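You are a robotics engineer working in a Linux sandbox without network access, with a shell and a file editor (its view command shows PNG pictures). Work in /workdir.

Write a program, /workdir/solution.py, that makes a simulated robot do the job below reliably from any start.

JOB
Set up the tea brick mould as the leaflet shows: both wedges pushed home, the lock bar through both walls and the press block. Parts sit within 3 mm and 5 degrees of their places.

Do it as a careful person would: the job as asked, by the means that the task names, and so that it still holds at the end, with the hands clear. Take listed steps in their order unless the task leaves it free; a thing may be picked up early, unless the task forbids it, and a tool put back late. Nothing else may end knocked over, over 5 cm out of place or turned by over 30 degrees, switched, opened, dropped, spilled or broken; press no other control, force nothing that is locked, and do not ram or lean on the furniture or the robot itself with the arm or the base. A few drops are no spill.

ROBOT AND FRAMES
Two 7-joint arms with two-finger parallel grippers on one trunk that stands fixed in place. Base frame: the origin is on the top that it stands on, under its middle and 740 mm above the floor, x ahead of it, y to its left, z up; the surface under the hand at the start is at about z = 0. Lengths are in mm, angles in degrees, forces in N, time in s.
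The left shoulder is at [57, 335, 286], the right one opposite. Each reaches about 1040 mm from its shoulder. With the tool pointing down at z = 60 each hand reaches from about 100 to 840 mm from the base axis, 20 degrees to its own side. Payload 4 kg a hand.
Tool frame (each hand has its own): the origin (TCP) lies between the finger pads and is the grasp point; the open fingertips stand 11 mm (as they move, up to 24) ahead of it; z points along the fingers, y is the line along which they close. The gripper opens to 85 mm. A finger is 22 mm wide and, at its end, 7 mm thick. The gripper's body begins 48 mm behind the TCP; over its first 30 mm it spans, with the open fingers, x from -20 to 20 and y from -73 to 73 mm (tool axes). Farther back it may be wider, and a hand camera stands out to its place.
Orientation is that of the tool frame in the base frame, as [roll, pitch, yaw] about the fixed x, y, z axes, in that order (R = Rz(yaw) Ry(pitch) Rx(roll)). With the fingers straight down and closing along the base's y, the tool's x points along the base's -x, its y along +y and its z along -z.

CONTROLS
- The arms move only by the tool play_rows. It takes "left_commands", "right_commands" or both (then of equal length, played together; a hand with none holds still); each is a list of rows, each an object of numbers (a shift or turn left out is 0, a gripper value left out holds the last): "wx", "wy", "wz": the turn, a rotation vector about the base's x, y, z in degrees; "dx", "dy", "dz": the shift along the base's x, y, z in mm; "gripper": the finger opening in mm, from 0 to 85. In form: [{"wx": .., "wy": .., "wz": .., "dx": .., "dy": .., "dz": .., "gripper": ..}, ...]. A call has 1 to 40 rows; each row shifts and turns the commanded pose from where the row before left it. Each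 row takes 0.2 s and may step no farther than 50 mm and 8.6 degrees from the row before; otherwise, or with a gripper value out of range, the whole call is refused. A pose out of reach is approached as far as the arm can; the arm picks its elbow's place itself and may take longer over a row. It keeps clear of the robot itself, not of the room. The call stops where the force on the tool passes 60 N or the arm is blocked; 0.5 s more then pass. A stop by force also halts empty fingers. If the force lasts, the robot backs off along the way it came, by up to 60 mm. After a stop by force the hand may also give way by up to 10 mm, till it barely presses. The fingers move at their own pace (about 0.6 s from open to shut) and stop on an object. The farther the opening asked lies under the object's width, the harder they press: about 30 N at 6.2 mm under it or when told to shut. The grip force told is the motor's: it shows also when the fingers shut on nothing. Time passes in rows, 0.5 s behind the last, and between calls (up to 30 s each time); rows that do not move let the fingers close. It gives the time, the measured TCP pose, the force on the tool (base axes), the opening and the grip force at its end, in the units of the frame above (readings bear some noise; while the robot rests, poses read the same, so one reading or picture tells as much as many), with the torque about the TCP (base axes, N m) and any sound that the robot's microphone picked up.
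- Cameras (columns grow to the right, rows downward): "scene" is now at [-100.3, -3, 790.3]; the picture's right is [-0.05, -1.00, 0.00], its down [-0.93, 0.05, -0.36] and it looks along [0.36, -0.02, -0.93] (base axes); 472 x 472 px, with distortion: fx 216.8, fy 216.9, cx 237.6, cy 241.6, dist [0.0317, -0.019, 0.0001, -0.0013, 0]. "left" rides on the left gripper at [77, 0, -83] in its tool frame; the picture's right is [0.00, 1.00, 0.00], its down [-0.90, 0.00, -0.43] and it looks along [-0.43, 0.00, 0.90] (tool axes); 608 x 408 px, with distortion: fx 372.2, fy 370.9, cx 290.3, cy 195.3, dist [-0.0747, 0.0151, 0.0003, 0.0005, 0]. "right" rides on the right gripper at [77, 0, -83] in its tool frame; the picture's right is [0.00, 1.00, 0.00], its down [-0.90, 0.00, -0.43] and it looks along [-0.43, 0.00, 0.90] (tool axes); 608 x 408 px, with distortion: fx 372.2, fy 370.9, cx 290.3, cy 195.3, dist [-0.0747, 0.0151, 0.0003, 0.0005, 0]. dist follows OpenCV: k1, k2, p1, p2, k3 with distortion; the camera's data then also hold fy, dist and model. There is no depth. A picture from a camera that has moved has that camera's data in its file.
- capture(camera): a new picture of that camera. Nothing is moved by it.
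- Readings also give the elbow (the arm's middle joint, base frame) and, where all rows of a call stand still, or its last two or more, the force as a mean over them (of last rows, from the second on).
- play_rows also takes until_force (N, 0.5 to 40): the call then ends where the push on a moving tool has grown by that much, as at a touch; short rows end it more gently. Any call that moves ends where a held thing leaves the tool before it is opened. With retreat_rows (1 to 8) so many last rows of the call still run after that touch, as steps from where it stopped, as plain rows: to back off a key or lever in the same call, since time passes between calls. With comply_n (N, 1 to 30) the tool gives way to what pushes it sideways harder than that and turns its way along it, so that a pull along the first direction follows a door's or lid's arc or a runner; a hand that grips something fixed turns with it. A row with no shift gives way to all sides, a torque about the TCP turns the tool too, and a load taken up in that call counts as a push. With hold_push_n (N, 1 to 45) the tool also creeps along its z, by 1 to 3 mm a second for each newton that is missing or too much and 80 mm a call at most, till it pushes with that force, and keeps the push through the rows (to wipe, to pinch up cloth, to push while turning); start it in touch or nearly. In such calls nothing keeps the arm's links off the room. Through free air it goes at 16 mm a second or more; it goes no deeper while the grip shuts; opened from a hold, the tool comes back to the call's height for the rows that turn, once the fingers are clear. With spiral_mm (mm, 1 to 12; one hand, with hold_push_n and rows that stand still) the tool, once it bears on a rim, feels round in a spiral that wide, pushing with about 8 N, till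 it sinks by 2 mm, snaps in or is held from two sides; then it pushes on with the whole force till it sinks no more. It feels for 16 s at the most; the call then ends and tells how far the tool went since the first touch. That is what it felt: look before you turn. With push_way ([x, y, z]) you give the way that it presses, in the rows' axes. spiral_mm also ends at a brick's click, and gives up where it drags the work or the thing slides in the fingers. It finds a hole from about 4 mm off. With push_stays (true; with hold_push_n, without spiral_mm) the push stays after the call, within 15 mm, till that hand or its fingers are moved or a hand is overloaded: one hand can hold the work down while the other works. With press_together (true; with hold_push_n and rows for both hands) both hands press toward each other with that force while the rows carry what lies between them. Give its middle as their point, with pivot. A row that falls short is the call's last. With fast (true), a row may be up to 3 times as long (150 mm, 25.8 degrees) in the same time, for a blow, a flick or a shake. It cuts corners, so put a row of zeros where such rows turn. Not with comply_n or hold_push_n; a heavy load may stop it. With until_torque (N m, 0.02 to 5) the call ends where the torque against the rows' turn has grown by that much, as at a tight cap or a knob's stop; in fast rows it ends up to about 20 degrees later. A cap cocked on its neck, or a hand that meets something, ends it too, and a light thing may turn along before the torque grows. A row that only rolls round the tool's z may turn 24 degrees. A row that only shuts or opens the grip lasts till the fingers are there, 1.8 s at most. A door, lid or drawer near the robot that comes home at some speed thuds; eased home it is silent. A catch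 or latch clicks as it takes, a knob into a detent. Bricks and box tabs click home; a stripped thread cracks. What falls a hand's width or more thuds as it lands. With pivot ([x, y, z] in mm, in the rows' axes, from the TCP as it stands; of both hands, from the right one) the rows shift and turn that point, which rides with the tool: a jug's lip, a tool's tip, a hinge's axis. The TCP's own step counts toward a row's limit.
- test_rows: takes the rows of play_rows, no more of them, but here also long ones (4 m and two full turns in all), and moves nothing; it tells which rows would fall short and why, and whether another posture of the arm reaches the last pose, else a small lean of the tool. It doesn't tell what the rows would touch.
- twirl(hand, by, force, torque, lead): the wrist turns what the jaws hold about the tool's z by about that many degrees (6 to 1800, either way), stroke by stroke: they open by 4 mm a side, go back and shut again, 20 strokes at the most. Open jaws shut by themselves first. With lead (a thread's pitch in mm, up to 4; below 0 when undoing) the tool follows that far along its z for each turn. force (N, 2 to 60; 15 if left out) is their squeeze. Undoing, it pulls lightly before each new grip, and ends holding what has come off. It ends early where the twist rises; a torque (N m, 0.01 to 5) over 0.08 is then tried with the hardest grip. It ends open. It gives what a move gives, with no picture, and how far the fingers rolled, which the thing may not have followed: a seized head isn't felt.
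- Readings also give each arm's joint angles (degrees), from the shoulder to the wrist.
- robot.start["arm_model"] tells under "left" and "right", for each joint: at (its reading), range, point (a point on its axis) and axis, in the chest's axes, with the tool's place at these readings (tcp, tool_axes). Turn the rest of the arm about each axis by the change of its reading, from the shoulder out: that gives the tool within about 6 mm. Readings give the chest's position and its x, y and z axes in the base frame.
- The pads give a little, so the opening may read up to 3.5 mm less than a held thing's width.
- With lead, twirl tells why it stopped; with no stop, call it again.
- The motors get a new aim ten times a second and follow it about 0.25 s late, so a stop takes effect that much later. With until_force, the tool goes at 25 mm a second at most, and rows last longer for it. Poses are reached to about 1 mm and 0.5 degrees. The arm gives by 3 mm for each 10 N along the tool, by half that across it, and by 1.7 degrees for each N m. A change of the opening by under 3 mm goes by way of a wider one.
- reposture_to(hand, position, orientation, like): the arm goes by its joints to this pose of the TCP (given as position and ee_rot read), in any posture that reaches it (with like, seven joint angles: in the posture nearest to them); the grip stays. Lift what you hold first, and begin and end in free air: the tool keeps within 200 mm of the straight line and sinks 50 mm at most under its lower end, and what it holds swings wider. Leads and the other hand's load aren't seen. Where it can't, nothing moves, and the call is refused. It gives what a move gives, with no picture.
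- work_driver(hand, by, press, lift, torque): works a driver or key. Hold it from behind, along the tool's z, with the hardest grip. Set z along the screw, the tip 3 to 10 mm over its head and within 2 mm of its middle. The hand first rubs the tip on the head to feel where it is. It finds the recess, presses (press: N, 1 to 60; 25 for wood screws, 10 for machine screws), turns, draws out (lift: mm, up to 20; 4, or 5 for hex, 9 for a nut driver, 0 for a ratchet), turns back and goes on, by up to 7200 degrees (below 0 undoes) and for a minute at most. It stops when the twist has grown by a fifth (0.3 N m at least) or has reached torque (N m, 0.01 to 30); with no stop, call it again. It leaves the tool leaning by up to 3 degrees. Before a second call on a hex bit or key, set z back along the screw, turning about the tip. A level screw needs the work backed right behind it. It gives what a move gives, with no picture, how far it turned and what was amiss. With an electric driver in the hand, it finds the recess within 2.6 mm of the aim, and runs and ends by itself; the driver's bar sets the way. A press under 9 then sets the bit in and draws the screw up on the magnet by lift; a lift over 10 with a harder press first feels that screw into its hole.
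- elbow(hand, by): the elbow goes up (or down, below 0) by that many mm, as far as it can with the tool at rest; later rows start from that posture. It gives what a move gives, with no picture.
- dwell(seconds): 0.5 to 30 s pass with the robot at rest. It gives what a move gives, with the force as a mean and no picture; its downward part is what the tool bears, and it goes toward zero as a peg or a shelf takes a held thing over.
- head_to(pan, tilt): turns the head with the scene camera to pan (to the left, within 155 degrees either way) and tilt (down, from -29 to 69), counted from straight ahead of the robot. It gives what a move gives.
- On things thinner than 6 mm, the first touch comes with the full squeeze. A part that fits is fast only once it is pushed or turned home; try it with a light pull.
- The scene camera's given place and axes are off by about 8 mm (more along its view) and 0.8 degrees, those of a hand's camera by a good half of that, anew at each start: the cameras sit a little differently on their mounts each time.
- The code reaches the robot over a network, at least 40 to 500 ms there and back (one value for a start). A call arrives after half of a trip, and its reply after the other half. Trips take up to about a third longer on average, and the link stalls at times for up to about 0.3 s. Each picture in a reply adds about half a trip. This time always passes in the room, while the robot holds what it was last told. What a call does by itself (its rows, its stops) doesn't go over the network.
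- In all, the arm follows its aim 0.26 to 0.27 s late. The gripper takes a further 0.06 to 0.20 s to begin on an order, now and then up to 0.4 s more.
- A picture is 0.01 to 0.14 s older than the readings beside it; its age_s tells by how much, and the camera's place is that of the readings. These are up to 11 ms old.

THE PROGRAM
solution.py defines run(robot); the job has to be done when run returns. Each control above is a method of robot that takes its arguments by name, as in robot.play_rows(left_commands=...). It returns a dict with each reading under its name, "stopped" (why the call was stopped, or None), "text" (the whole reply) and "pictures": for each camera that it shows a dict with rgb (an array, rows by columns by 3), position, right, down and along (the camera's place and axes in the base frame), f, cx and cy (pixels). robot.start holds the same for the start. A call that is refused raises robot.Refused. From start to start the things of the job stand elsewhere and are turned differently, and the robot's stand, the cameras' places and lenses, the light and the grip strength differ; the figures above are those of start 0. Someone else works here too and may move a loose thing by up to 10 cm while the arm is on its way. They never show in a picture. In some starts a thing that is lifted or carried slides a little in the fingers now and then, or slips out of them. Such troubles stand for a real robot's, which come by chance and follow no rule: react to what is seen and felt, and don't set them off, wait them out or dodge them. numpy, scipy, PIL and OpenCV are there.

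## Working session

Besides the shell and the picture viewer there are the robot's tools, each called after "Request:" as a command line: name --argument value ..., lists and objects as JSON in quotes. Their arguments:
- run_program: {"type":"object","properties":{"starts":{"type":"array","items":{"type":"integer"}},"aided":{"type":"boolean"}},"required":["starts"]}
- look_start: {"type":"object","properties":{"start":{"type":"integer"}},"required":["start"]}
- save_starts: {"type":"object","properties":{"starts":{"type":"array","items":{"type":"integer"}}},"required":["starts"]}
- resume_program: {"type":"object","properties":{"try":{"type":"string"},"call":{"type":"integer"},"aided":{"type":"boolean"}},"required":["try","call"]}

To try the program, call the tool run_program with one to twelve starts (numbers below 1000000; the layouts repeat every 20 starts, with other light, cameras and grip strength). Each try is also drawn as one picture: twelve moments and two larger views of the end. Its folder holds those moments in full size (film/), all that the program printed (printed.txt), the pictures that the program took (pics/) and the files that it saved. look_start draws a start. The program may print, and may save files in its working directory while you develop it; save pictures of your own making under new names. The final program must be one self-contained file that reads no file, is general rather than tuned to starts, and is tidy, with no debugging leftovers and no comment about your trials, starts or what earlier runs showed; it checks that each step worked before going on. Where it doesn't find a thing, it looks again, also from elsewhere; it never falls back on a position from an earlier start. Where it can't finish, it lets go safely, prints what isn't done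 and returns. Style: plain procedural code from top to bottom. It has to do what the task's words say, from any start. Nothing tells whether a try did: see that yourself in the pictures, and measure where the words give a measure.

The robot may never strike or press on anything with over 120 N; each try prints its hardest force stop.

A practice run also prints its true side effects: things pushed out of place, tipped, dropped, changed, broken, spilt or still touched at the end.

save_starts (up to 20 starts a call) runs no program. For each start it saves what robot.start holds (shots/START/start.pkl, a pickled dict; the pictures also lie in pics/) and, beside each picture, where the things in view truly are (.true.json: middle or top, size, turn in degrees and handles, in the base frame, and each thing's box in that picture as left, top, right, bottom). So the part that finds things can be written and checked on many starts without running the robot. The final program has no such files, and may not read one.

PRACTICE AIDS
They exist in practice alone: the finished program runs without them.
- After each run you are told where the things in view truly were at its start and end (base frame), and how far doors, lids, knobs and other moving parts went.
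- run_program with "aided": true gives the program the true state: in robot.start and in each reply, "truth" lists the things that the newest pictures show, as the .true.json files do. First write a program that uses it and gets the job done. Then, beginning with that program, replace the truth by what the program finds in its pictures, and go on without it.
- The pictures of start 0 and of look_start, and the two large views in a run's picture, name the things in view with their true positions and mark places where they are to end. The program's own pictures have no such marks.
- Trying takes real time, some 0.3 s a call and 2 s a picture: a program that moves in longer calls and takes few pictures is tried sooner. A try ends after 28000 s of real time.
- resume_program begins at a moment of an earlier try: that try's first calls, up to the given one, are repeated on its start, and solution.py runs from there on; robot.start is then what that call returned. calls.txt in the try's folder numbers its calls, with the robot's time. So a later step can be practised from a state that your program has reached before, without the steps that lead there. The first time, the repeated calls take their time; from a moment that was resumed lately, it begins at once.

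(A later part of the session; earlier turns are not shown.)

View /workdir/pics/s1.png

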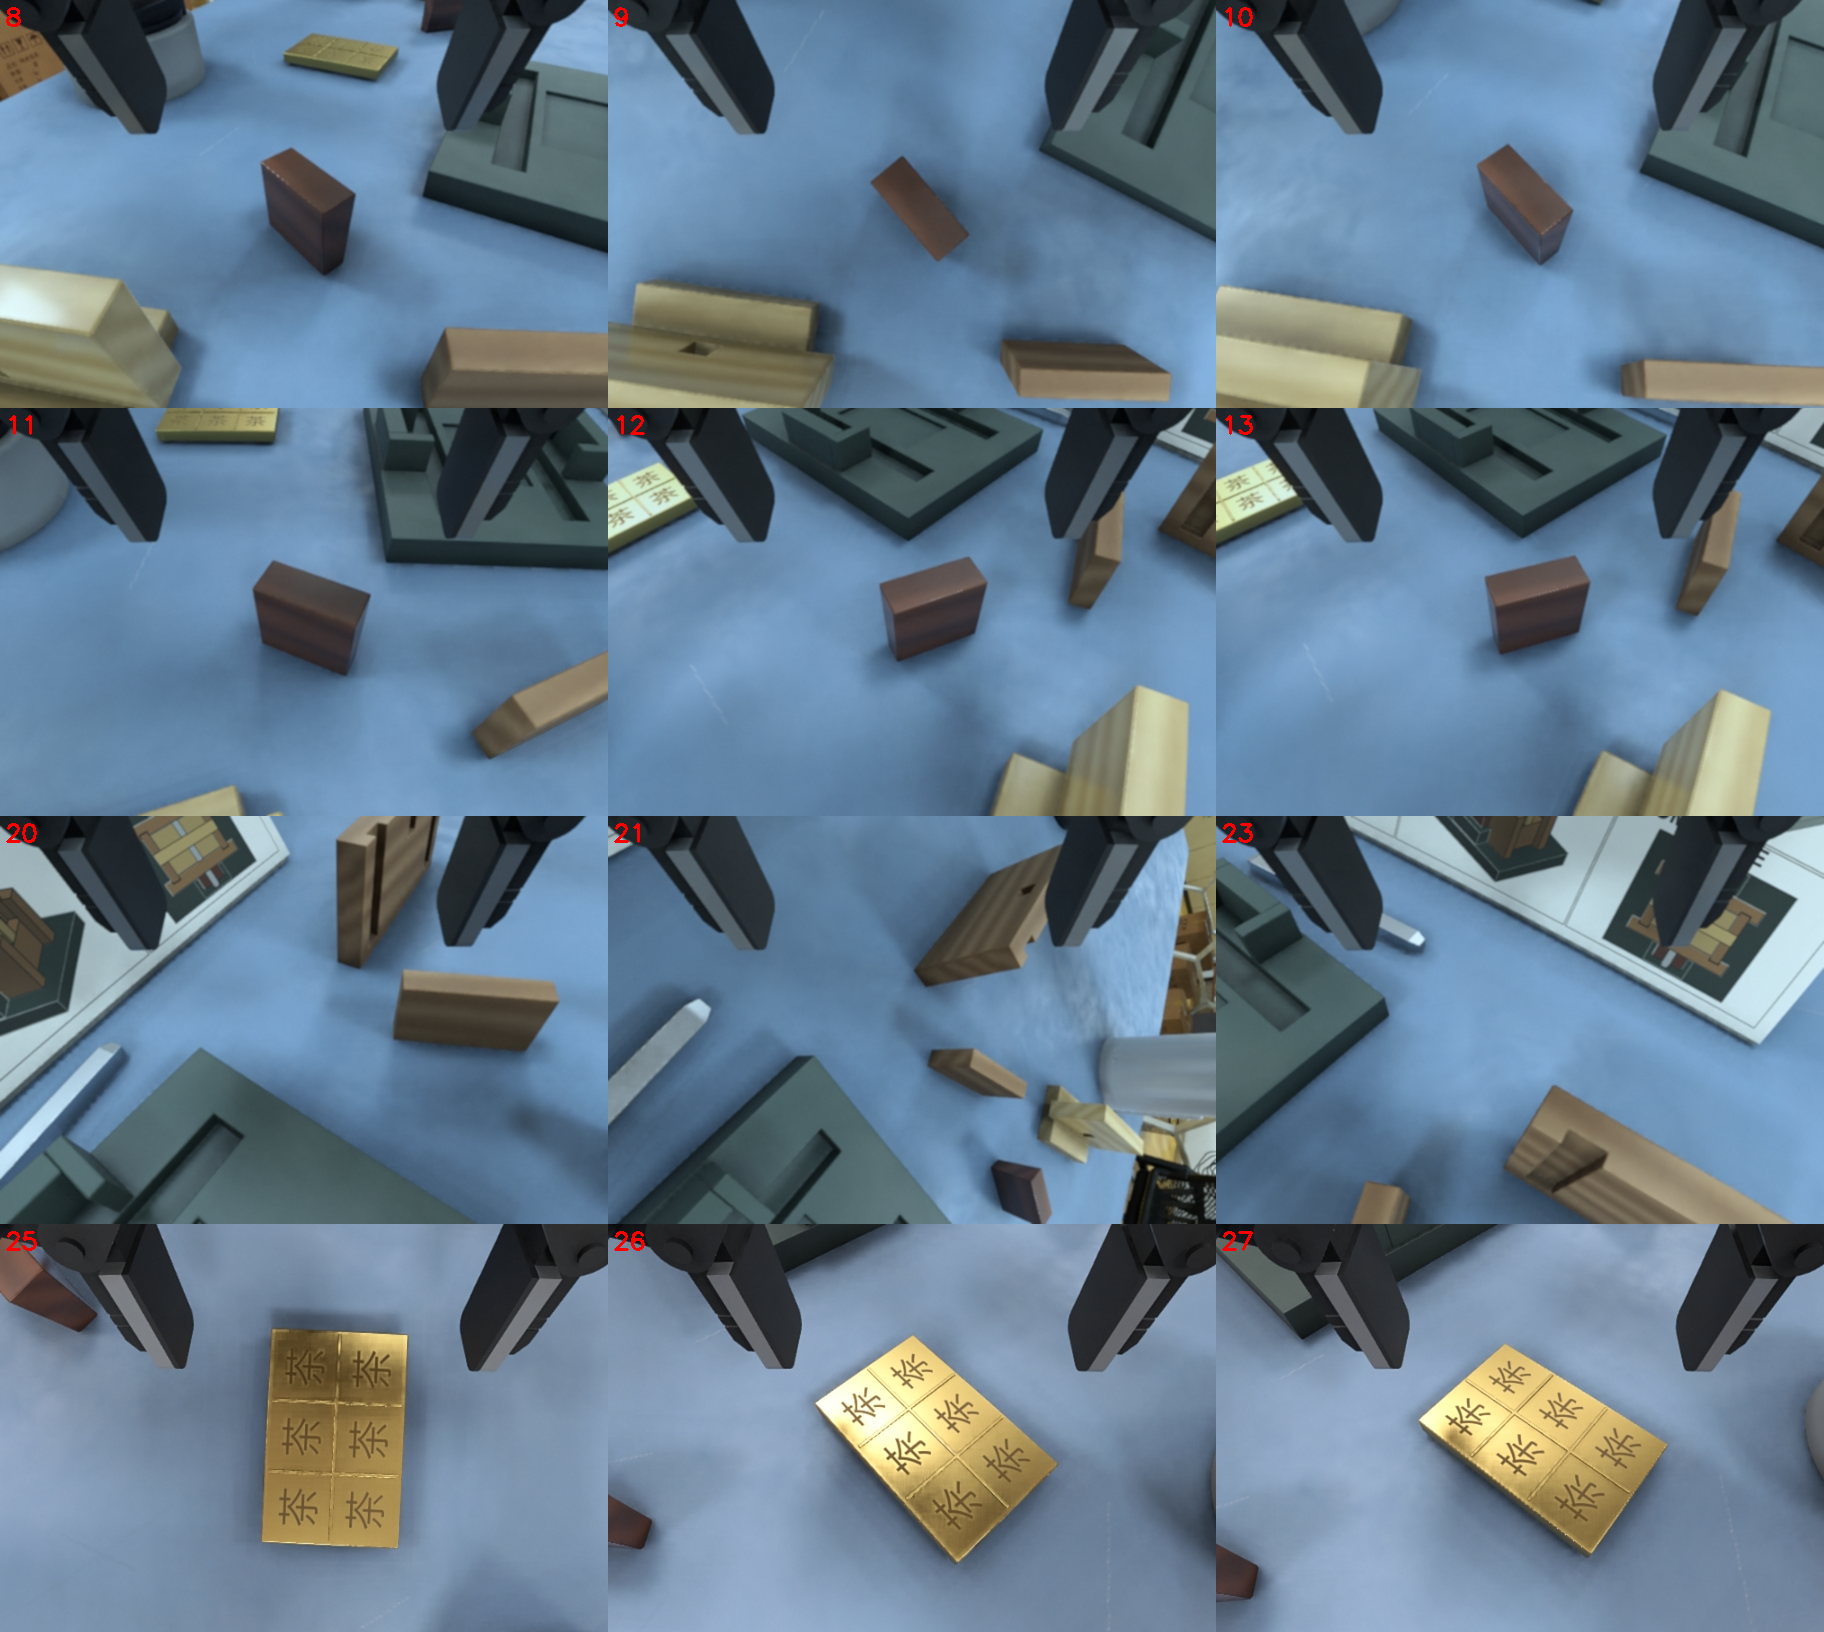

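```bash
cd /workdir; cat > dev/kin.py <<'E'
import numpy as np
from scipy.spatial.transform import Rotation as Rot
def rod(a, t):
    K = np.array([[0,-a[2],a[1]],[a[2],0,-a[0]],[-a[1],a[0],0]])
    return np.eye(3)+np.sin(t)*K+(1-np.cos(t))*K@K
def fk(m, q, chest=np.array([0,0,285.8])):
    R=np.eye(3); t=np.zeros(3); pts=[]; axs=[]
    for i in range(7):
        a=np.array(m['axis'][i]); a/=np.linalg.norm(a); p=np.array(m['point'][i])
        pts.append(R@p+t+chest); axs.append(R@a)
        Ri=rod(a,np.radians(q[i]-m['at'][i]))
        t=R@(p-Ri@p)+t; R=R@Ri
    return R@np.array(m['tcp'])+t+chest, R@np.array(m['tool_axes']).T, np.array(pts), np.array(axs)
E
python - <<'E'
import sys; sys.path.insert(0,'dev')
from kin import *
import pickle
np.set_printoptions(precision=2,suppress=True,linewidth=160)
d=pickle.load(open('shots/1/start.pkl','rb'))
for h in('left','right'):
    p,R,pts,axs=fk(d['arm_model'][h],[0]*7); print(h,p,'\n',R,'\n',np.hstack([pts,axs]))
S=pickle.load(open('runs/004_start1/shots.pkl','rb'))
for s in S:
    p,R,pts,axs=fk(d['arm_model'][s['hand']],s['joints'])
    P,Q=s['pose']; c=s['pic']
    print(s['hand'],p-P,Rot.from_matrix(R@Q.T).as_rotvec(degrees=True),'cam',Q.T@(c['position']-P), Q.T@c['along']*100, Q.T@c['right']*100,c['age_s'])
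E
```

```text
left [  60.16  328.59 1330.59] 
 [[-1. -0.  0.]
 [ 0. -1.  0.]
 [ 0.  0.  1.]] 
 [[  60.    330.    157.5     0.      0.     -1.  ]
 [  59.98  335.36  285.8     0.      1.      0.  ]
 [  60.    341.76  496.19    0.      0.      1.  ]
 [  59.97  335.37  706.63    0.      1.     -0.  ]
 [  60.01  329.02  915.06    0.      0.      1.  ]
 [  59.99  328.83 1021.09    0.      1.      0.  ]
 [  60.07  328.63 1188.49    0.      0.      1.  ]]
right [  59.91 -328.59 1330.49] 
 [[-1.  0. -0.]
 [-0. -1.  0.]
 [-0.  0.  1.]] 
 [[  60.   -330.    157.5     0.      0.      1.  ]
 [  59.95 -335.38  285.8     0.      1.      0.  ]
 [  60.01 -341.76  496.25   -0.      0.     -1.  ]
 [  59.97 -335.37  706.61   -0.      1.     -0.  ]
 [  59.96 -328.94  915.08    0.     -0.     -1.  ]
 [  59.94 -328.77 1020.99   -0.      1.     -0.  ]
 [  59.96 -328.6  1188.49    0.     -0.     -1.  ]]
right [-0.14 -0.39 -0.71] [-0.07 -0.02 -0.  ] cam [ 76.89  -0.43 -82.54] [-43.05   0.    90.26] [ -0.18 100.    -0.08] 0.045
right [ 0.62 -0.65  0.24] [-0.08 -0.1  -0.07] cam [ 77.13   0.04 -82.9 ] [-43.05  -0.14  90.26] [ -0.2  100.     0.06] 0.051
right [ 0.49 -0.12  0.1 ] [ 0.   -0.01 -0.13] cam [ 76.88  -0.14 -83.21] [-43.    -0.08  90.28] [ -0.19 100.    -0.  ] 0.04
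right [-0.45 -0.27  0.07] [-0.    0.09  0.03] cam [ 77.13  -0.16 -83.3 ] [-42.99  -0.02  90.28] [ -0.07 100.    -0.02] 0.042
right [0.09 0.37 0.16] [0.05 0.04 0.  ] cam [ 76.84  -0.09 -82.69] [-43.09  -0.01  90.24] [ -0.14 100.    -0.06] 0.044
right [0.71 0.27 0.48] [ 0.11 -0.02 -0.08] cam [ 77.05  -0.31 -82.86] [-43.02   0.03  90.27] [ -0.12 100.    -0.09] 0.042
right [ 0.3  -0.72  0.29] [-0.08 -0.04  0.02] cam [ 76.97  -0.18 -83.09] [-43.02  -0.07  90.27] [ -0.13 100.     0.01] 0.034
right [-0.37  0.25 -0.33] [0.09 0.05 0.02] cam [ 76.91   0.43 -82.67] [-43.12   0.01  90.23] [ -0.15 100.    -0.08] 0.048
right [ 0.06  0.02 -0.09] [-0.01  0.04 -0.04] cam [ 77.22   0.38 -82.78] [-43.11  -0.08  90.23] [ -0.2  100.    -0.01] 0.037
right [0.39 0.27 0.09] [ 0.06 -0.01 -0.03] cam [ 77.15   0.11 -82.79] [-43.17   0.04  90.21] [ -0.06 100.    -0.08] 0.053
right [ 0.11 -0.03 -0.12] [-0.02 -0.06 -0.02] cam [ 76.81   0.08 -83.1 ] [-43.01  -0.09  90.28] [ -0.2  100.     0.01] 0.022
right [-0.18 -0.37 -0.02] [-0.01  0.   -0.04] cam [ 77.07   0.12 -83.09] [-43.08  -0.09  90.24] [ -0.07 100.     0.07] 0.03
right [-0.11 -0.21  0.01] [ 0.04  0.04 -0.1 ] cam [ 77.39  -0.06 -83.24] [-43.09  -0.07  90.24] [ -0.22 100.    -0.03] 0.046
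right [-0.17  0.19  0.32] [ 0.03 -0.01 -0.03] cam [ 76.96   0.02 -83.27] [-43.07  -0.12  90.25] [ -0.19 100.     0.03] 0.028
right [ 0.12 -0.36 -0.12] [-0.06  0.05 -0.04] cam [ 77.1    0.09 -82.87] [-42.92   0.12  90.32] [ 0.   99.99 -0.12] 0.02
right [-0.08  0.28  0.1 ] [ 0.04 -0.01 -0.08] cam [ 77.04   0.03 -82.73] [-43.04  -0.08  90.26] [ -0.21 100.    -0.01] 0.046
right [ 0.28 -0.83 -0.15] [-0.14  0.03  0.02] cam [ 76.74  -0.15 -82.68] [-42.98  -0.08  90.3 ] [ -0.04 100.     0.07] 0.038
right [-0.27 -0.16 -0.32] [-0.08  0.05 -0.1 ] cam [ 77.12  -0.03 -83.  ] [-43.01  -0.19  90.27] [ -0.2  100.     0.11] 0.03
right [-0.18  0.29  0.05] [0.03 0.02 0.11] cam [ 77.17  -0.22 -82.88] [-43.05  -0.05  90.25] [ -0.08 100.     0.02] 0.052
right [0.47 0.06 0.03] [ 0.04 -0.02 -0.09] cam [ 76.77   0.01 -82.74] [-42.87   0.01  90.35] [ -0.07 100.    -0.04] 0.044
right [0.08 0.54 0.08] [ 0.06 -0.02  0.03] cam [ 76.83  -0.04 -83.17] [-42.97  -0.08  90.29] [ -0.23 100.    -0.03] 0.036
right [0.35 0.06 0.55] [ 0.02 -0.06 -0.05] cam [ 76.51  -0.2  -82.96] [-42.9    0.05  90.33] [ -0.08 100.    -0.1 ] 0.028
right [ 0.18  0.29 -0.07] [ 0.08  0.07 -0.03] cam [ 76.69  -0.17 -83.1 ] [-42.92   0.01  90.32] [ -0.07 100.    -0.04] 0.043
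right [-0.41  0.14  0.05] [ 0.04  0.04 -0.02] cam [ 76.98   0.12 -83.01] [-42.97  -0.09  90.3 ] [ -0.24 100.    -0.02] 0.045
right [0.35 0.1  0.46] [ 0.04 -0.07  0.04] cam [ 76.47  -0.17 -82.91] [-42.99  -0.08  90.29] [ -0.06 100.     0.06] 0.026
left [ 0.2  -0.34  0.37] [-0.07 -0.05  0.02] cam [ 75.67   0.14 -83.27] [-43.01  -0.01  90.28] [ -0.08 100.    -0.03] 0.045
left [ 0.21  0.11 -0.1 ] [ 0.    0.07 -0.02] cam [ 76.01   0.91 -82.43] [-42.9   -0.15  90.33] [ -0.17 100.     0.09] 0.027
left [-0.72  0.42 -0.23] [0.05 0.01 0.04] cam [ 76.31   0.3  -82.42] [-43.05  -0.01  90.26] [ -0.08 100.    -0.03] 0.02
left [-0.09  0.15 -0.04] [ 0.04 -0.02  0.03] cam [ 76.26   1.06 -82.51] [-43.05   0.05  90.26] [ -0.06 100.    -0.09] 0.036
left [-0.16  0.28 -0.23] [ 0.06  0.01 -0.02] cam [ 75.89   0.1  -82.64] [-43.02  -0.08  90.27] [ -0.16 100.     0.01] 0.028
left [ 0.41 -0.02 -0.04] [-0.01 -0.02  0.07] cam [ 75.97  -0.72 -82.36] [-43.03  -0.03  90.26] [ -0.19 100.    -0.05] 0.05
left [-0.08 -0.05  0.01] [ 0.06 -0.03  0.04] cam [ 75.97  -0.89 -83.18] [-43.11   0.1   90.23] [ -0.07 100.    -0.15] 0.032
left [ 0.26  0.07 -0.1 ] [-0.02 -0.11 -0.04] cam [ 77.32  -0.87 -82.65] [-42.99  -0.05  90.28] [ -0.06 100.     0.01] 0.024
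left [ 0.51 -0.11 -0.05] [-0.11 -0.06  0.01] cam [ 76.57  -1.09 -83.6 ] [-43.11  -0.01  90.23] [ -0.13 100.    -0.06] 0.046
left [ 0.44  0.37 -0.28] [ 0.06 -0.03  0.04] cam [ 76.85  -1.31 -83.02] [-43.14   0.1   90.21] [ -0.02 100.    -0.12] 0.038
left [-0.15  0.41 -0.71] [0.14 0.04 0.04] cam [ 76.71  -1.54 -82.65] [-43.15   0.08  90.2 ] [ -0.07 100.    -0.12] 0.031
left [0.32 0.28 0.01] [0.07 0.03 0.03] cam [ 76.64  -1.05 -83.29] [-43.15   0.1   90.22] [ -0.06 100.    -0.14] 0.033
left [0.32 0.28 0.01] [0.07 0.03 0.03] cam [ 76.64  -1.05 -83.29] [-43.15   0.11  90.21] [ -0.06 100.    -0.14] 0.026
left [ 0.11 -0.39 -0.04] [-0.01  0.03 -0.06] cam [ 77.8   -0.62 -82.24] [-43.17   0.03  90.2 ] [-0.1  99.99 -0.09] 0.051
left [-0.63 -0.37  0.42] [-0.03 -0.02 -0.08] cam [ 77.3   -0.57 -82.44] [-43.12   0.03  90.22] [ -0.13 100.    -0.09] 0.03
```

```bash
cd /workdir; python - <<'E'
import sys; sys.path.insert(0,'dev')
from kin import *
import pickle
np.set_printoptions(precision=2,suppress=True,linewidth=160)
S=pickle.load(open('runs/004_start1/shots.pkl','rb'))
for h in('left','right'):
    A=[];b=[]
    for s in S:
        if s['hand']!=h: continue
        P,Q=s['pose']; c=s['pic']
        A.append(np.hstack([Q,np.eye(3)])); b.append(c['position']-P)
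    A=np.vstack(A);b=np.hstack(b)
    x=np.linalg.lstsq(A,b,rcond=None)[0]; print(h,x,(A@x-b).std())
E
cat > dev/lib0.py <<'E'
import numpy as np, pickle, json
from scipy.spatial.transform import Rotation as Rot
S = {}
SHOTS = []
SH = {'left': np.array([60, 330, 285.8]), 'right': np.array([60, -330, 285.8])}
def wrap(a): return (a+180) % 360-180
def Rz(a): return Rot.from_euler('z', a, degrees=True).as_matrix()
def Ry(a): return Rot.from_euler('y', a, degrees=True).as_matrix()
def pose(hand):
    r = S['r']
    return np.array(r[hand+'_position'], float), Rot.from_euler('xyz', r[hand+'_ee_rot'], degrees=True).as_matrix()
def down(yaw=0, pitch=0):
    return Rz(yaw) @ Ry(-pitch) @ np.diag([-1., 1, -1])
def ik(hand, p, R):
    w = p - 309.4*R[:, 2] - SH[hand]
    d = np.linalg.norm(w); a, b = 420.8, 314.4
    c = (d*d-a*a-b*b)/(2*a*b)
    if abs(c) > 1: return None
    q4 = np.degrees(np.arccos(c))
    az = np.degrees(np.arctan2(w[1], w[0]))
    q2 = np.degrees(np.arccos(w[2]/d) - np.arccos((a*a+d*d-b*b)/(2*a*d)))
    M = (Rz(az) @ Ry(q2+q4)).T @ R @ np.diag([-1., -1, 1])
    t5, q6, t7 = Rot.from_matrix(M).as_euler('ZYZ', degrees=True)
    if abs(t5) > 90: t5, q6, t7 = wrap(t5+180), -q6, wrap(t7+180)
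    s = 1 if hand == 'left' else -1
    return np.array([-s*az, q2, 0, q4, s*t5, q6, s*t7])
def feasible(hand, p, R):
    q = ik(hand, p, R)
    return q is not None and 15 < q[3] < 139 and abs(q[5]) < 110 and abs(q[6]) < 165 and abs(q[6]+q[4]) < 165
def rows_to(p0, R0, p, R, step=45, turn=8):
    w = Rot.from_matrix(R @ R0.T).as_rotvec(degrees=True)
    d = np.array(p, float) - p0
    n = int(max(1, np.ceil(np.linalg.norm(d)/step), np.ceil(np.linalg.norm(w)/turn)))
    return [dict(dx=d[0]/n, dy=d[1]/n, dz=d[2]/n, wx=w[0]/n, wy=w[1]/n, wz=w[2]/n) for _ in range(n)]
def go(robot, hand, p, R, grip=None, step=45, rest=3, say=True, **kw):
    p0, R0 = pose(hand)
    rows = rows_to(p0, R0, p, R, step) + [dict(dx=0) for _ in range(rest)]
    if grip is not None:
        for r in rows: r['gripper'] = grip
    while rows:
        r = robot.play_rows(**{hand+'_commands': rows[:40]}, **kw)
        S['r'] = r
        rows = rows[40:]
    p1, R1 = pose(hand)
    if say: print('go', hand, np.round(p,1), 'err', np.round(p1-p,2), np.round(Rot.from_matrix(R1@R.T).as_rotvec(degrees=True),2), r['stopped'], r[hand+'_joint angles'], r['time'])
    return r
def repost(robot, hand, p, R):
    q = ik(hand, np.array(p, float), R)
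    r = robot.reposture_to(hand=hand, position=[float(v) for v in p], orientation=[float(v) for v in Rot.from_matrix(R).as_euler('xyz', degrees=True)], like=[float(v) for v in q])
    S['r'] = r
    p1, R1 = pose(hand)
    print('repost', hand, np.round(p1-p, 1), np.round(q), r[hand+'_joint angles'], r['time'], r['stopped'])
def shoot(robot, hand, tag):
    c = robot.capture(camera=hand)
    SHOTS.append(dict(tag=tag, hand=hand, pic=c['pictures'][hand], pose=pose(hand), joints=S['r'][hand+'_joint angles'], opening=S['r'][hand+'_opening']))
def look(robot, hand, target, R, dist, tag=''):
    al = R @ np.array([-0.4313, 0, 0.9022])
    p = np.array(target, float) - al*dist - R @ np.array([77, 0, -83.])
    hi = np.array([p[0], p[1], 200.])
    if not feasible(hand, p, R) or not feasible(hand, hi, R):
        print('skip', tag); return False
    p0, R0 = pose(hand)
    go(robot, hand, [p0[0], p0[1], 200], R0, rest=0, say=False)
    try:
        repost(robot, hand, hi, R)
    except robot.Refused as e:
        print('refused', e); return False
    go(robot, hand, p, R)
    go(robot, hand, p, R)
    shoot(robot, hand, tag)
    return True
E
cat dev/lib0.py > solution.py; cat >> solution.py <<'E'
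def run(robot):
    S['r'] = robot.start
    repost(robot, 'right', [300, -650, 350], down(180-53))
    repost(robot, 'left', [330, 100, 300], down(90))
    h = 'left'
    for a, p, d in ((0,-25,220),(0,10,200),(90,20,200),(90,-25,200),(180,15,200),(180,-25,220),(-120,10,200),(45,10,200)):
        look(robot, h, [311, 29, 20], down(a, p), d, 'bed')
    for a, p, d in ((-26,30,150),(154,30,150),(64,30,150),(-116,25,150),(154,-25,150)):
        look(robot, h, [196, -103, 19], down(a, p), d, 'wedge')
    for a, p, d in ((106,30,190),(106,-25,200),(150,20,190),(196,25,200),(-74,25,190), (-120,20,190)):
        look(robot, h, [138, -200, 35], down(a, p), d, 'block')
    for a, p, d in ((-70,25,160),(110,25,160),(160,20,160),(200,25,160),(160,-25,160)):
        look(robot, h, [289, -139, 20], down(a, p), d, 'short')
    for a, p, d in ((0,30,190),(20,-25,210),(45,20,190),(90,15,210), (-50,15,190), (180,10,200), (130,20,190)):
        look(robot, h, [419, 245, 40], down(a, p), d, 'long')
    for a, p, d in ((0,-25,150),(45,10,150),(135,25,160),(180,25,160)):
        look(robot, h, [136, 92, 6], down(a, p), d, 'plate')
    for a, p, d in ((0,10,190),(30,10,190)):
        look(robot, h, [429, 8, 5], down(a, p), d, 'bar')
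    look(robot, h, [500, 50, 80], down(-20, 15), 400, 'leaflet')
    look(robot, h, [500, 100, 80], down(-70, 25), 350, 'leaflet')
    look(robot, h, [0, 0, 50], down(180, 30), 400, 'pole')
    look(robot, h, [0, 0, 50], down(230, 30), 400, 'pole')
    pickle.dump(SHOTS, open('shots.pkl', 'wb'))
E
```

```text
left [ 76.87  -0.01 -82.98   1.08  -0.08  -0.45] 0.1841748015232084
right [ 76.86   0.01 -83.02  -0.1   -0.19  -0.07] 0.17261316138195157
```

Request:
run_program --starts '[1]' --aided true

```text
start 1: the program ran to its end; ended at 385 s after 182 calls; force stops 0; side effects: none; picture: runs/005_start1/film.png
truly, at the start (base frame, mm): iron mould bed middle [311.0, 29.0, 19.0], turned -93.0 degrees; brass pattern plate middle [136.0, 92.0, 6.0], turned -2.0 degrees; long mould wall middle [419.0, 245.0, 36.0], turned -91.0 degrees; short mould wall middle [178.0, 307.0, 18.0], turned 63.0 degrees; dark wedge middle [200.0, 209.0, 19.0], turned -137.0 degrees; long mould wall middle [358.0, -226.0, 36.0], turned -90.0 degrees; short mould wall middle [289.0, -139.0, 18.0], turned 110.0 degrees; dark wedge middle [196.0, -103.0, 19.0], turned -26.0 degrees; press block middle [138.0, -200.0, 31.0], turned 16.0 degrees; steel lock bar middle [429.0, 8.0, 5.0], turned 3.0 degrees; brick mould leaflet middle [555.0, -46.0, 133.0], turned -92.0 degrees
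truly, at the end (base frame, mm): iron mould bed middle [311.0, 29.0, 19.0], turned -93.0 degrees; brass pattern plate middle [168.0, 26.0, 6.0], turned -3.0 degrees; long mould wall middle [419.0, 245.0, 36.0], turned -91.0 degrees; short mould wall middle [178.0, 307.0, 18.0], turned 63.0 degrees; dark wedge middle [200.0, 209.0, 19.0], turned -137.0 degrees; long mould wall middle [358.0, -226.0, 36.0], turned -90.0 degrees; short mould wall middle [289.0, -139.0, 18.0], turned 110.0 degrees; dark wedge middle [196.0, -103.0, 19.0], turned -26.0 degrees; press block middle [138.0, -200.0, 31.0], turned 16.0 degrees; steel lock bar middle [429.0, 8.0, 5.0], turned 3.0 degrees; glass flask middle [295.0, -700.0, 60.0], turned -90.0 degrees; grip sleeve middle [255.0, -565.0, 28.0], turned -90.0 degrees; bamboo flask cap middle [375.0, -585.0, 17.0], turned -90.0 degrees; tea flask leaflet middle [539.0, -700.0, 133.0], turned -90.0 degrees; brick mould leaflet middle [555.0, -46.0, 133.0], turned -92.0 degrees; flask collar middle [350.0, -485.0, 15.0], turned -90.0 degrees
] 317.5 None
go left [149.2  78.8  65. ] err [0.89 0.31 0.42] [ 0.13  0.01 -0.04] None [60.3, 36.1, -2.2, 117.0, -7.6, 51.2, -11.3] 319.4
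go left [149.2  78.8  65. ] err [ 0.79 -1.09  0.32] [ 0.13  0.01 -0.04] None [60.3, 36.2, -2.2, 116.9, -7.6, 51.3, -11.4] 321.0
repost left [-0.6  0.2 -0.5] [ 47.  13.   0. 120. -20.  66. -35.] [47.0, 13.5, 0.8, 119.7, -19.7, 66.0, -35.2] 324.7 None
go left [154.7  92.   65. ] err [3.11 2.9  1.72] [-0.09  0.   -0.26] None [44.0, 31.9, -2.1, 128.4, -26.0, 40.5, -22.7] 326.7
go left [154.7  92.   65. ] err [-0.49 -1.2  -1.08] [-0.09 -0.    0.34] None [44.5, 32.4, -2.5, 128.6, -26.9, 39.7, -23.2] 328.2
repost left [ 0.4  0.  -0.1] [ 48.  24.   0.  98.   9.  52. 127.] [45.6, 24.1, -2.5, 97.7, 10.7, 52.3, 126.0] 339.3 None
go left [408.8   8.   91.2] err [-1.67 -4.1  -1.82] [-0.   0.   0.1] None [48.1, 34.1, 0.4, 105.7, 12.9, 34.2, 121.7] 341.2
go left [408.8   8.   91.2] err [0.03 1.1  0.88] [-0.   0.   0.1] None [47.4, 33.5, 0.2, 106.1, 13.0, 34.2, 122.2] 342.8
repost left [-0.1  0.4  0.4] [50. 28.  0. 91. 11. 60. 95.] [49.5, 27.7, -0.1, 91.5, 11.6, 59.3, 94.6] 347.1 None
go left [411.5  -2.1  91.2] err [-0.78  2.31 -1.22] [-0.06  0.31 -0.08] None [49.2, 36.9, 0.0, 99.4, 14.1, 42.9, 90.6] 349.0
go left [411.5  -2.1  91.2] err [ 0.22 -0.39 -0.32] [-0.04 -0.14 -0.02] None [49.8, 36.9, 0.3, 99.2, 14.5, 42.8, 90.0] 350.6
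repost left [0.1 0.4 0.1] [ 43.   7.   0. 124.  10.  36. 150.] [39.4, 6.7, -3.6, 124.0, 10.6, 35.8, 149.2] 356.0 None
go left [345.7 106.2 323.7] err [-1.02  4.05  2.21] [-0.12 -0.06 -0.03] None [37.6, -2.6, -4.4, 107.5, 6.1, 61.1, 155.7] 358.0
go left [345.7 106.2 323.7] err [-0.22 -1.55 -0.49] [-0.09  0.03 -0.03] None [37.9, -1.8, -4.8, 107.4, 6.4, 60.7, 154.8] 359.5
repost left [ 0.1 -0.2 -0.4] [ -8.  15.   0. 117. -34.  48. -79.] [-6.8, 15.1, 1.8, 117.3, -34.6, 47.8, -77.7] 373.6 None
go left [443.4 255.4 259.7] err [ 2.67  2.88 -1.81] [ 0.12 -0.05 -0.16] None [-5.9, 10.2, 3.2, 110.7, -30.0, 57.8, -84.8] 375.3
go left [443.4 255.4 259.7] err [-1.73 -1.02  0.99] [-0.19 -0.07  0.2 ] None [-5.7, 9.4, 3.1, 111.3, -30.2, 57.9, -85.5] 376.9
repost left [-0.4 -0.1  0.1] [ 46.  29.   0.  97. -22.  76. -37.] [45.3, 29.0, -1.1, 97.2, -21.3, 76.4, -37.2] 381.7 None
go left [221.7  -0.  242.9] err [1.94 0.4  0.01] [0.09 0.   0.05] None [45.1, 25.9, -1.2, 93.2, -20.7, 83.0, -39.7] 383.3
go left [221.7  -0.  242.9] err [-0.36  0.5  -0.09] [0.09 0.   0.05] None [45.2, 25.8, -1.3, 93.6, -20.8, 82.8, -39.8] 384.8
skip pole
```

```bash
cd /workdir; cat > dev/sheet.py <<'E'
import cv2,glob,numpy as np,pickle,sys
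def sheet(S,idx,name,cols=3,flip=True):
    ims=[]
    for i in idx:
        im=S[i]['pic']['rgb'][:,:,::-1]
        im=(im[::-1,::-1] if flip else im).copy(); cv2.putText(im,str(i),(5,25),0,0.8,(0,0,255),2); ims.append(im)
    while len(ims)%cols: ims.append(ims[0]*0)
    cv2.imwrite(name,np.vstack([np.hstack(ims[i:i+cols]) for i in range(0,len(ims),cols)]))
E
python - <<'E'
import sys; sys.path.insert(0,'dev')
from sheet import *
S=pickle.load(open('runs/005_start1/shots.pkl','rb'))
print([(i,s['tag']) for i,s in enumerate(S)])
sheet(S,range(6,18),'pics/s1.png')
sheet(S,range(18,min(33,len(S))),'pics/s2.png')
E
cut -c1-170 runs/005_start1/printed.txt | head -40
```

```text
[(0, 'bed'), (1, 'bed'), (2, 'bed'), (3, 'bed'), (4, 'bed'), (5, 'bed'), (6, 'bed'), (7, 'bed'), (8, 'wedge'), (9, 'wedge'), (10, 'wedge'), (11, 'wedge'), (12, 'wedge'), (13, 'block'), (14, 'block'), (15, 'block'), (16, 'block'), (17, 'short'), (18, 'short'), (19, 'short'), (20, 'short'), (21, 'long'), (22, 'long'), (23, 'long'), (24, 'long'), (25, 'long'), (26, 'long'), (27, 'plate'), (28, 'plate'), (29, 'plate'), (30, 'plate'), (31, 'bar'), (32, 'bar'), (33, 'leaflet'), (34, 'leaflet'), (35, 'pole')]
repost right [-0.4  0.  -0.2] [-53.  12.   0.  85.  -0.  83.   0.] [-50.4, 11.9, 3.7, 85.0, -0.7, 83.1, 1.1] 8.0 None
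repost left [ 0.3  0.  -0.2] [ 40.   7.   0. 100.   0.  73.  50.] [35.2, 7.8, -5.6, 99.6, 0.8, 72.8, 49.1] 14.2 None
repost left [ 0.5  0.4 -0.1] [ 36.  34.   0.  85. -15.  82. 149.] [33.4, 34.4, -3.8, 84.8, -12.8, 81.3, 147.2] 21.4 None
go left [343.6  29.  132.2] err [0.   1.1  0.58] [ 0.   0.1 -0.1] None [33.7, 39.6, -3.2, 89.4, -13.2, 72.0, 149.9] 23.1
go left [343.6  29.  132.2] err [ 0.2  -0.5  -0.12] [-0.09  0.1  -0.06] None [33.8, 39.7, -3.3, 89.3, -13.3, 71.9, 149.8] 24.7
repost left [ 0.4 -0.6 -0.2] [ 60.  13.   0. 114.  12.  48. 112.] [59.2, 13.4, -1.3, 113.9, 12.3, 48.4, 111.5] 29.1 None
go left [285.   29.  114.4] err [ 1.54  5.3  -0.85] [-0.1   0.1  -0.22] None [60.7, 22.4, 1.8, 122.3, 15.1, 31.0, 108.4] 30.8
go left [285.   29.  114.4] err [-0.36 -0.9   0.25] [-0.1   0.1  -0.22] None [61.4, 22.6, 1.6, 121.5, 15.0, 31.7, 107.8] 32.4
repost left [ 0.  -0.1 -0.1] [61. 34.  0. 83. 10. 80. 26.] [60.3, 34.1, -0.7, 83.3, 10.3, 80.6, 25.9] 39.3 None
go left [311.  -13.  108.4] err [ 0.2  -0.77  0.9 ] [-0.2   0.09 -0.07] None [59.9, 40.9, -1.1, 89.5, 11.0, 67.5, 23.4] 41.3
go left [311.  -13.  108.4] err [ 0.1  -0.77 -0.3 ] [-0.2   0.09 -0.07] None [59.9, 41.0, -1.1, 89.6, 11.0, 67.4, 23.4] 42.9
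repost left [0.  0.1 0.1] [ 29.   9.   0. 126. -37.  39.  89.] [27.3, 8.7, -1.2, 125.9, -36.1, 38.9, 88.7] 48.9 None
go left [311.   61.8 112.2] err [ 2.1   2.01 -0.52] [ 0.1  -0.36 -0.03] None [14.2, 22.7, -17.7, 133.3, -51.4, 18.8, 108.6] 50.7
go left [311.   61.8 112.2] err [-0.1  -0.29  0.78] [-0.4   0.18 -0.09] None [13.7, 22.8, -18.2, 133.2, -52.0, 19.2, 108.9] 52.3
repost left [ 0.  -0.2  0.1] [ 39.  28.   0.  91. -10.  72. -35.] [38.9, 28.5, -0.6, 91.5, -9.7, 71.8, -35.5] 60.9 None
go left [345.2  29.  111.7] err [-0.96 -1.2  -1.72] [ 0.1   0.1  -0.03] None [38.8, 36.0, -1.1, 97.8, -10.4, 58.4, -33.4] 62.7
go left [345.2  29.  111.7] err [0.34 0.7  0.38] [ 0.1   0.1  -0.03] None [38.5, 35.8, -1.1, 97.7, -10.4, 58.7, -33.2] 64.2
repost left [ 0.2  0.6 -0.4] [ 74.  12.   0. 122.  35.  45. -99.] [73.6, 11.9, 0.1, 121.9, 35.3, 44.6, -98.9] 70.0 None
go left [278.4  29.  132.2] err [ 0.8  -1.7  -2.02] [-0.09  0.   -0.24] None [76.4, 20.8, 3.8, 127.7, 45.8, 32.1, -112.2] 71.8
go left [278.4  29.  132.2] err [-0.7   0.1   0.88] [-0.09  0.   -0.24] None [76.4, 20.2, 3.5, 127.8, 45.3, 32.6, -111.8] 73.4
repost left [-0.3  0.1  0.1] [ 39.  16.   0. 110. -12.  53. -91.] [39.9, 16.1, 1.7, 109.9, -12.7, 53.1, -90.6] 78.2 None
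go left [324.   51.6 114.4] err [0.58 0.75 2.05] [0.06 0.31 0.25] None [38.2, 24.9, 0.2, 116.6, -16.5, 38.4, -85.4] 80.0
go left [324.   51.6 114.4] err [-0.42  0.45 -0.75] [-0.01 -0.22 -0.27] None [38.5, 25.0, 0.1, 117.2, -16.3, 37.2, -85.2] 81.6
repost left [-0.2  0.8 -0.3] [ 61.  20.   0. 104.  11.  59.  68.] [61.3, 20.1, 0.2, 104.0, 11.1, 59.0, 67.9] 92.0 None
go left [292.6  10.6 114.4] err [-2.19  1.11  1.25] [ 0.35 -0.07 -0.16] None [61.8, 28.3, 0.3, 110.5, 13.7, 45.2, 63.6] 93.7
go left [292.6  10.6 114.4] err [ 0.71 -0.09  0.15] [-0.14  0.    0.38] None [61.3, 28.4, 0.3, 110.5, 13.5, 44.7, 63.7] 95.3
repost left [-0.3  0.2 -0.1] [ 93.  18.   0. 116.  43.  42.  82.] [90.8, 18.3, -2.1, 115.4, 43.7, 42.4, 81.5] 99.6 None
go left [182.1 -96.2  70.5] err [-0.06 -1.1  -2.67] [-0.13 -0.27  0.  ] None [103.8, 36.0, 15.1, 123.5, 66.0, 20.6, 51.2] 101.5
go left [182.1 -96.2  70.5] err [-1.06  0.    0.93] [-0.15  0.29  0.05] None [102.9, 35.1, 14.1, 123.5, 64.9, 21.0, 52.6] 103.1
repost left [-0.1 -0.1  0.1] [ 60.  44.   0.  68. -16.  93. -32.] [60.5, 44.0, 0.5, 68.3, -16.6, 92.9, -31.0] 111.5 None
go left [ 209.9 -109.8   70.5] err [ 2.16  3.4  -0.97] [0.09 0.18 0.1 ] None [59.7, 53.7, -0.1, 75.4, -16.6, 77.3, -26.5] 113.5
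go left [ 209.9 -109.8   70.5] err [-0.54 -0.4   0.73] [0.09 0.18 0.2 ] None [60.1, 53.7, -0.2, 74.9, -16.8, 77.6, -26.9] 115.1
repost left [-0.4  0.2 -0.3] [84. 45.  0. 67. 15. 94. 30.] [83.0, 45.0, -1.8, 66.7, 16.3, 94.5, 28.8] 121.0 None
go left [ 189.2 -116.9   70.5] err [ 0.2   2.44 -0.87] [ 0.   0.  -0.3] None [69.2, 58.2, -30.0, 73.7, 36.7, 85.5, 9.8] 124.1
go left [ 189.2 -116.9   70.5] err [ 1.   -0.46  0.83] [-0.13 -0.03  0.25] None [63.8, 62.3, -43.1, 72.5, 45.6, 91.4, 3.6] 126.3
repost left [-0.1 -0.4 -0.2] [ 57.  18.   0. 113. -34.  41. -97.] [56.1, 17.7, -1.0, 113.4, -33.3, 40.4, -96.8] 134.5 None
go left [200.8 -93.1  71.6] err [-1.81 -0.95  0.87] [-0.05  0.13  0.26] None [46.8, 34.4, -14.0, 121.4, -50.1, 17.6, -74.6] 136.4
go left [200.8 -93.1  71.6] err [ 0.09  0.05 -0.13] [-0.05  0.13  0.16] None [46.4, 34.6, -14.2, 121.4, -50.2, 17.5, -74.1] 138.0
repost left [-0.4 -0.2  0.1] [ 92.  17.   0. 114.  34.  43. -90.] [91.6, 17.3, -0.2, 113.8, 34.2, 43.5, -90.1] 144.1 None
go left [166.1 -88.4  61.2] err [ 0.7   1.52 -0.23] [ 0.  -0.  -0.2] None [101.2, 34.9, 13.3, 123.2, 53.0, 18.8, -114.8] 146.3
```

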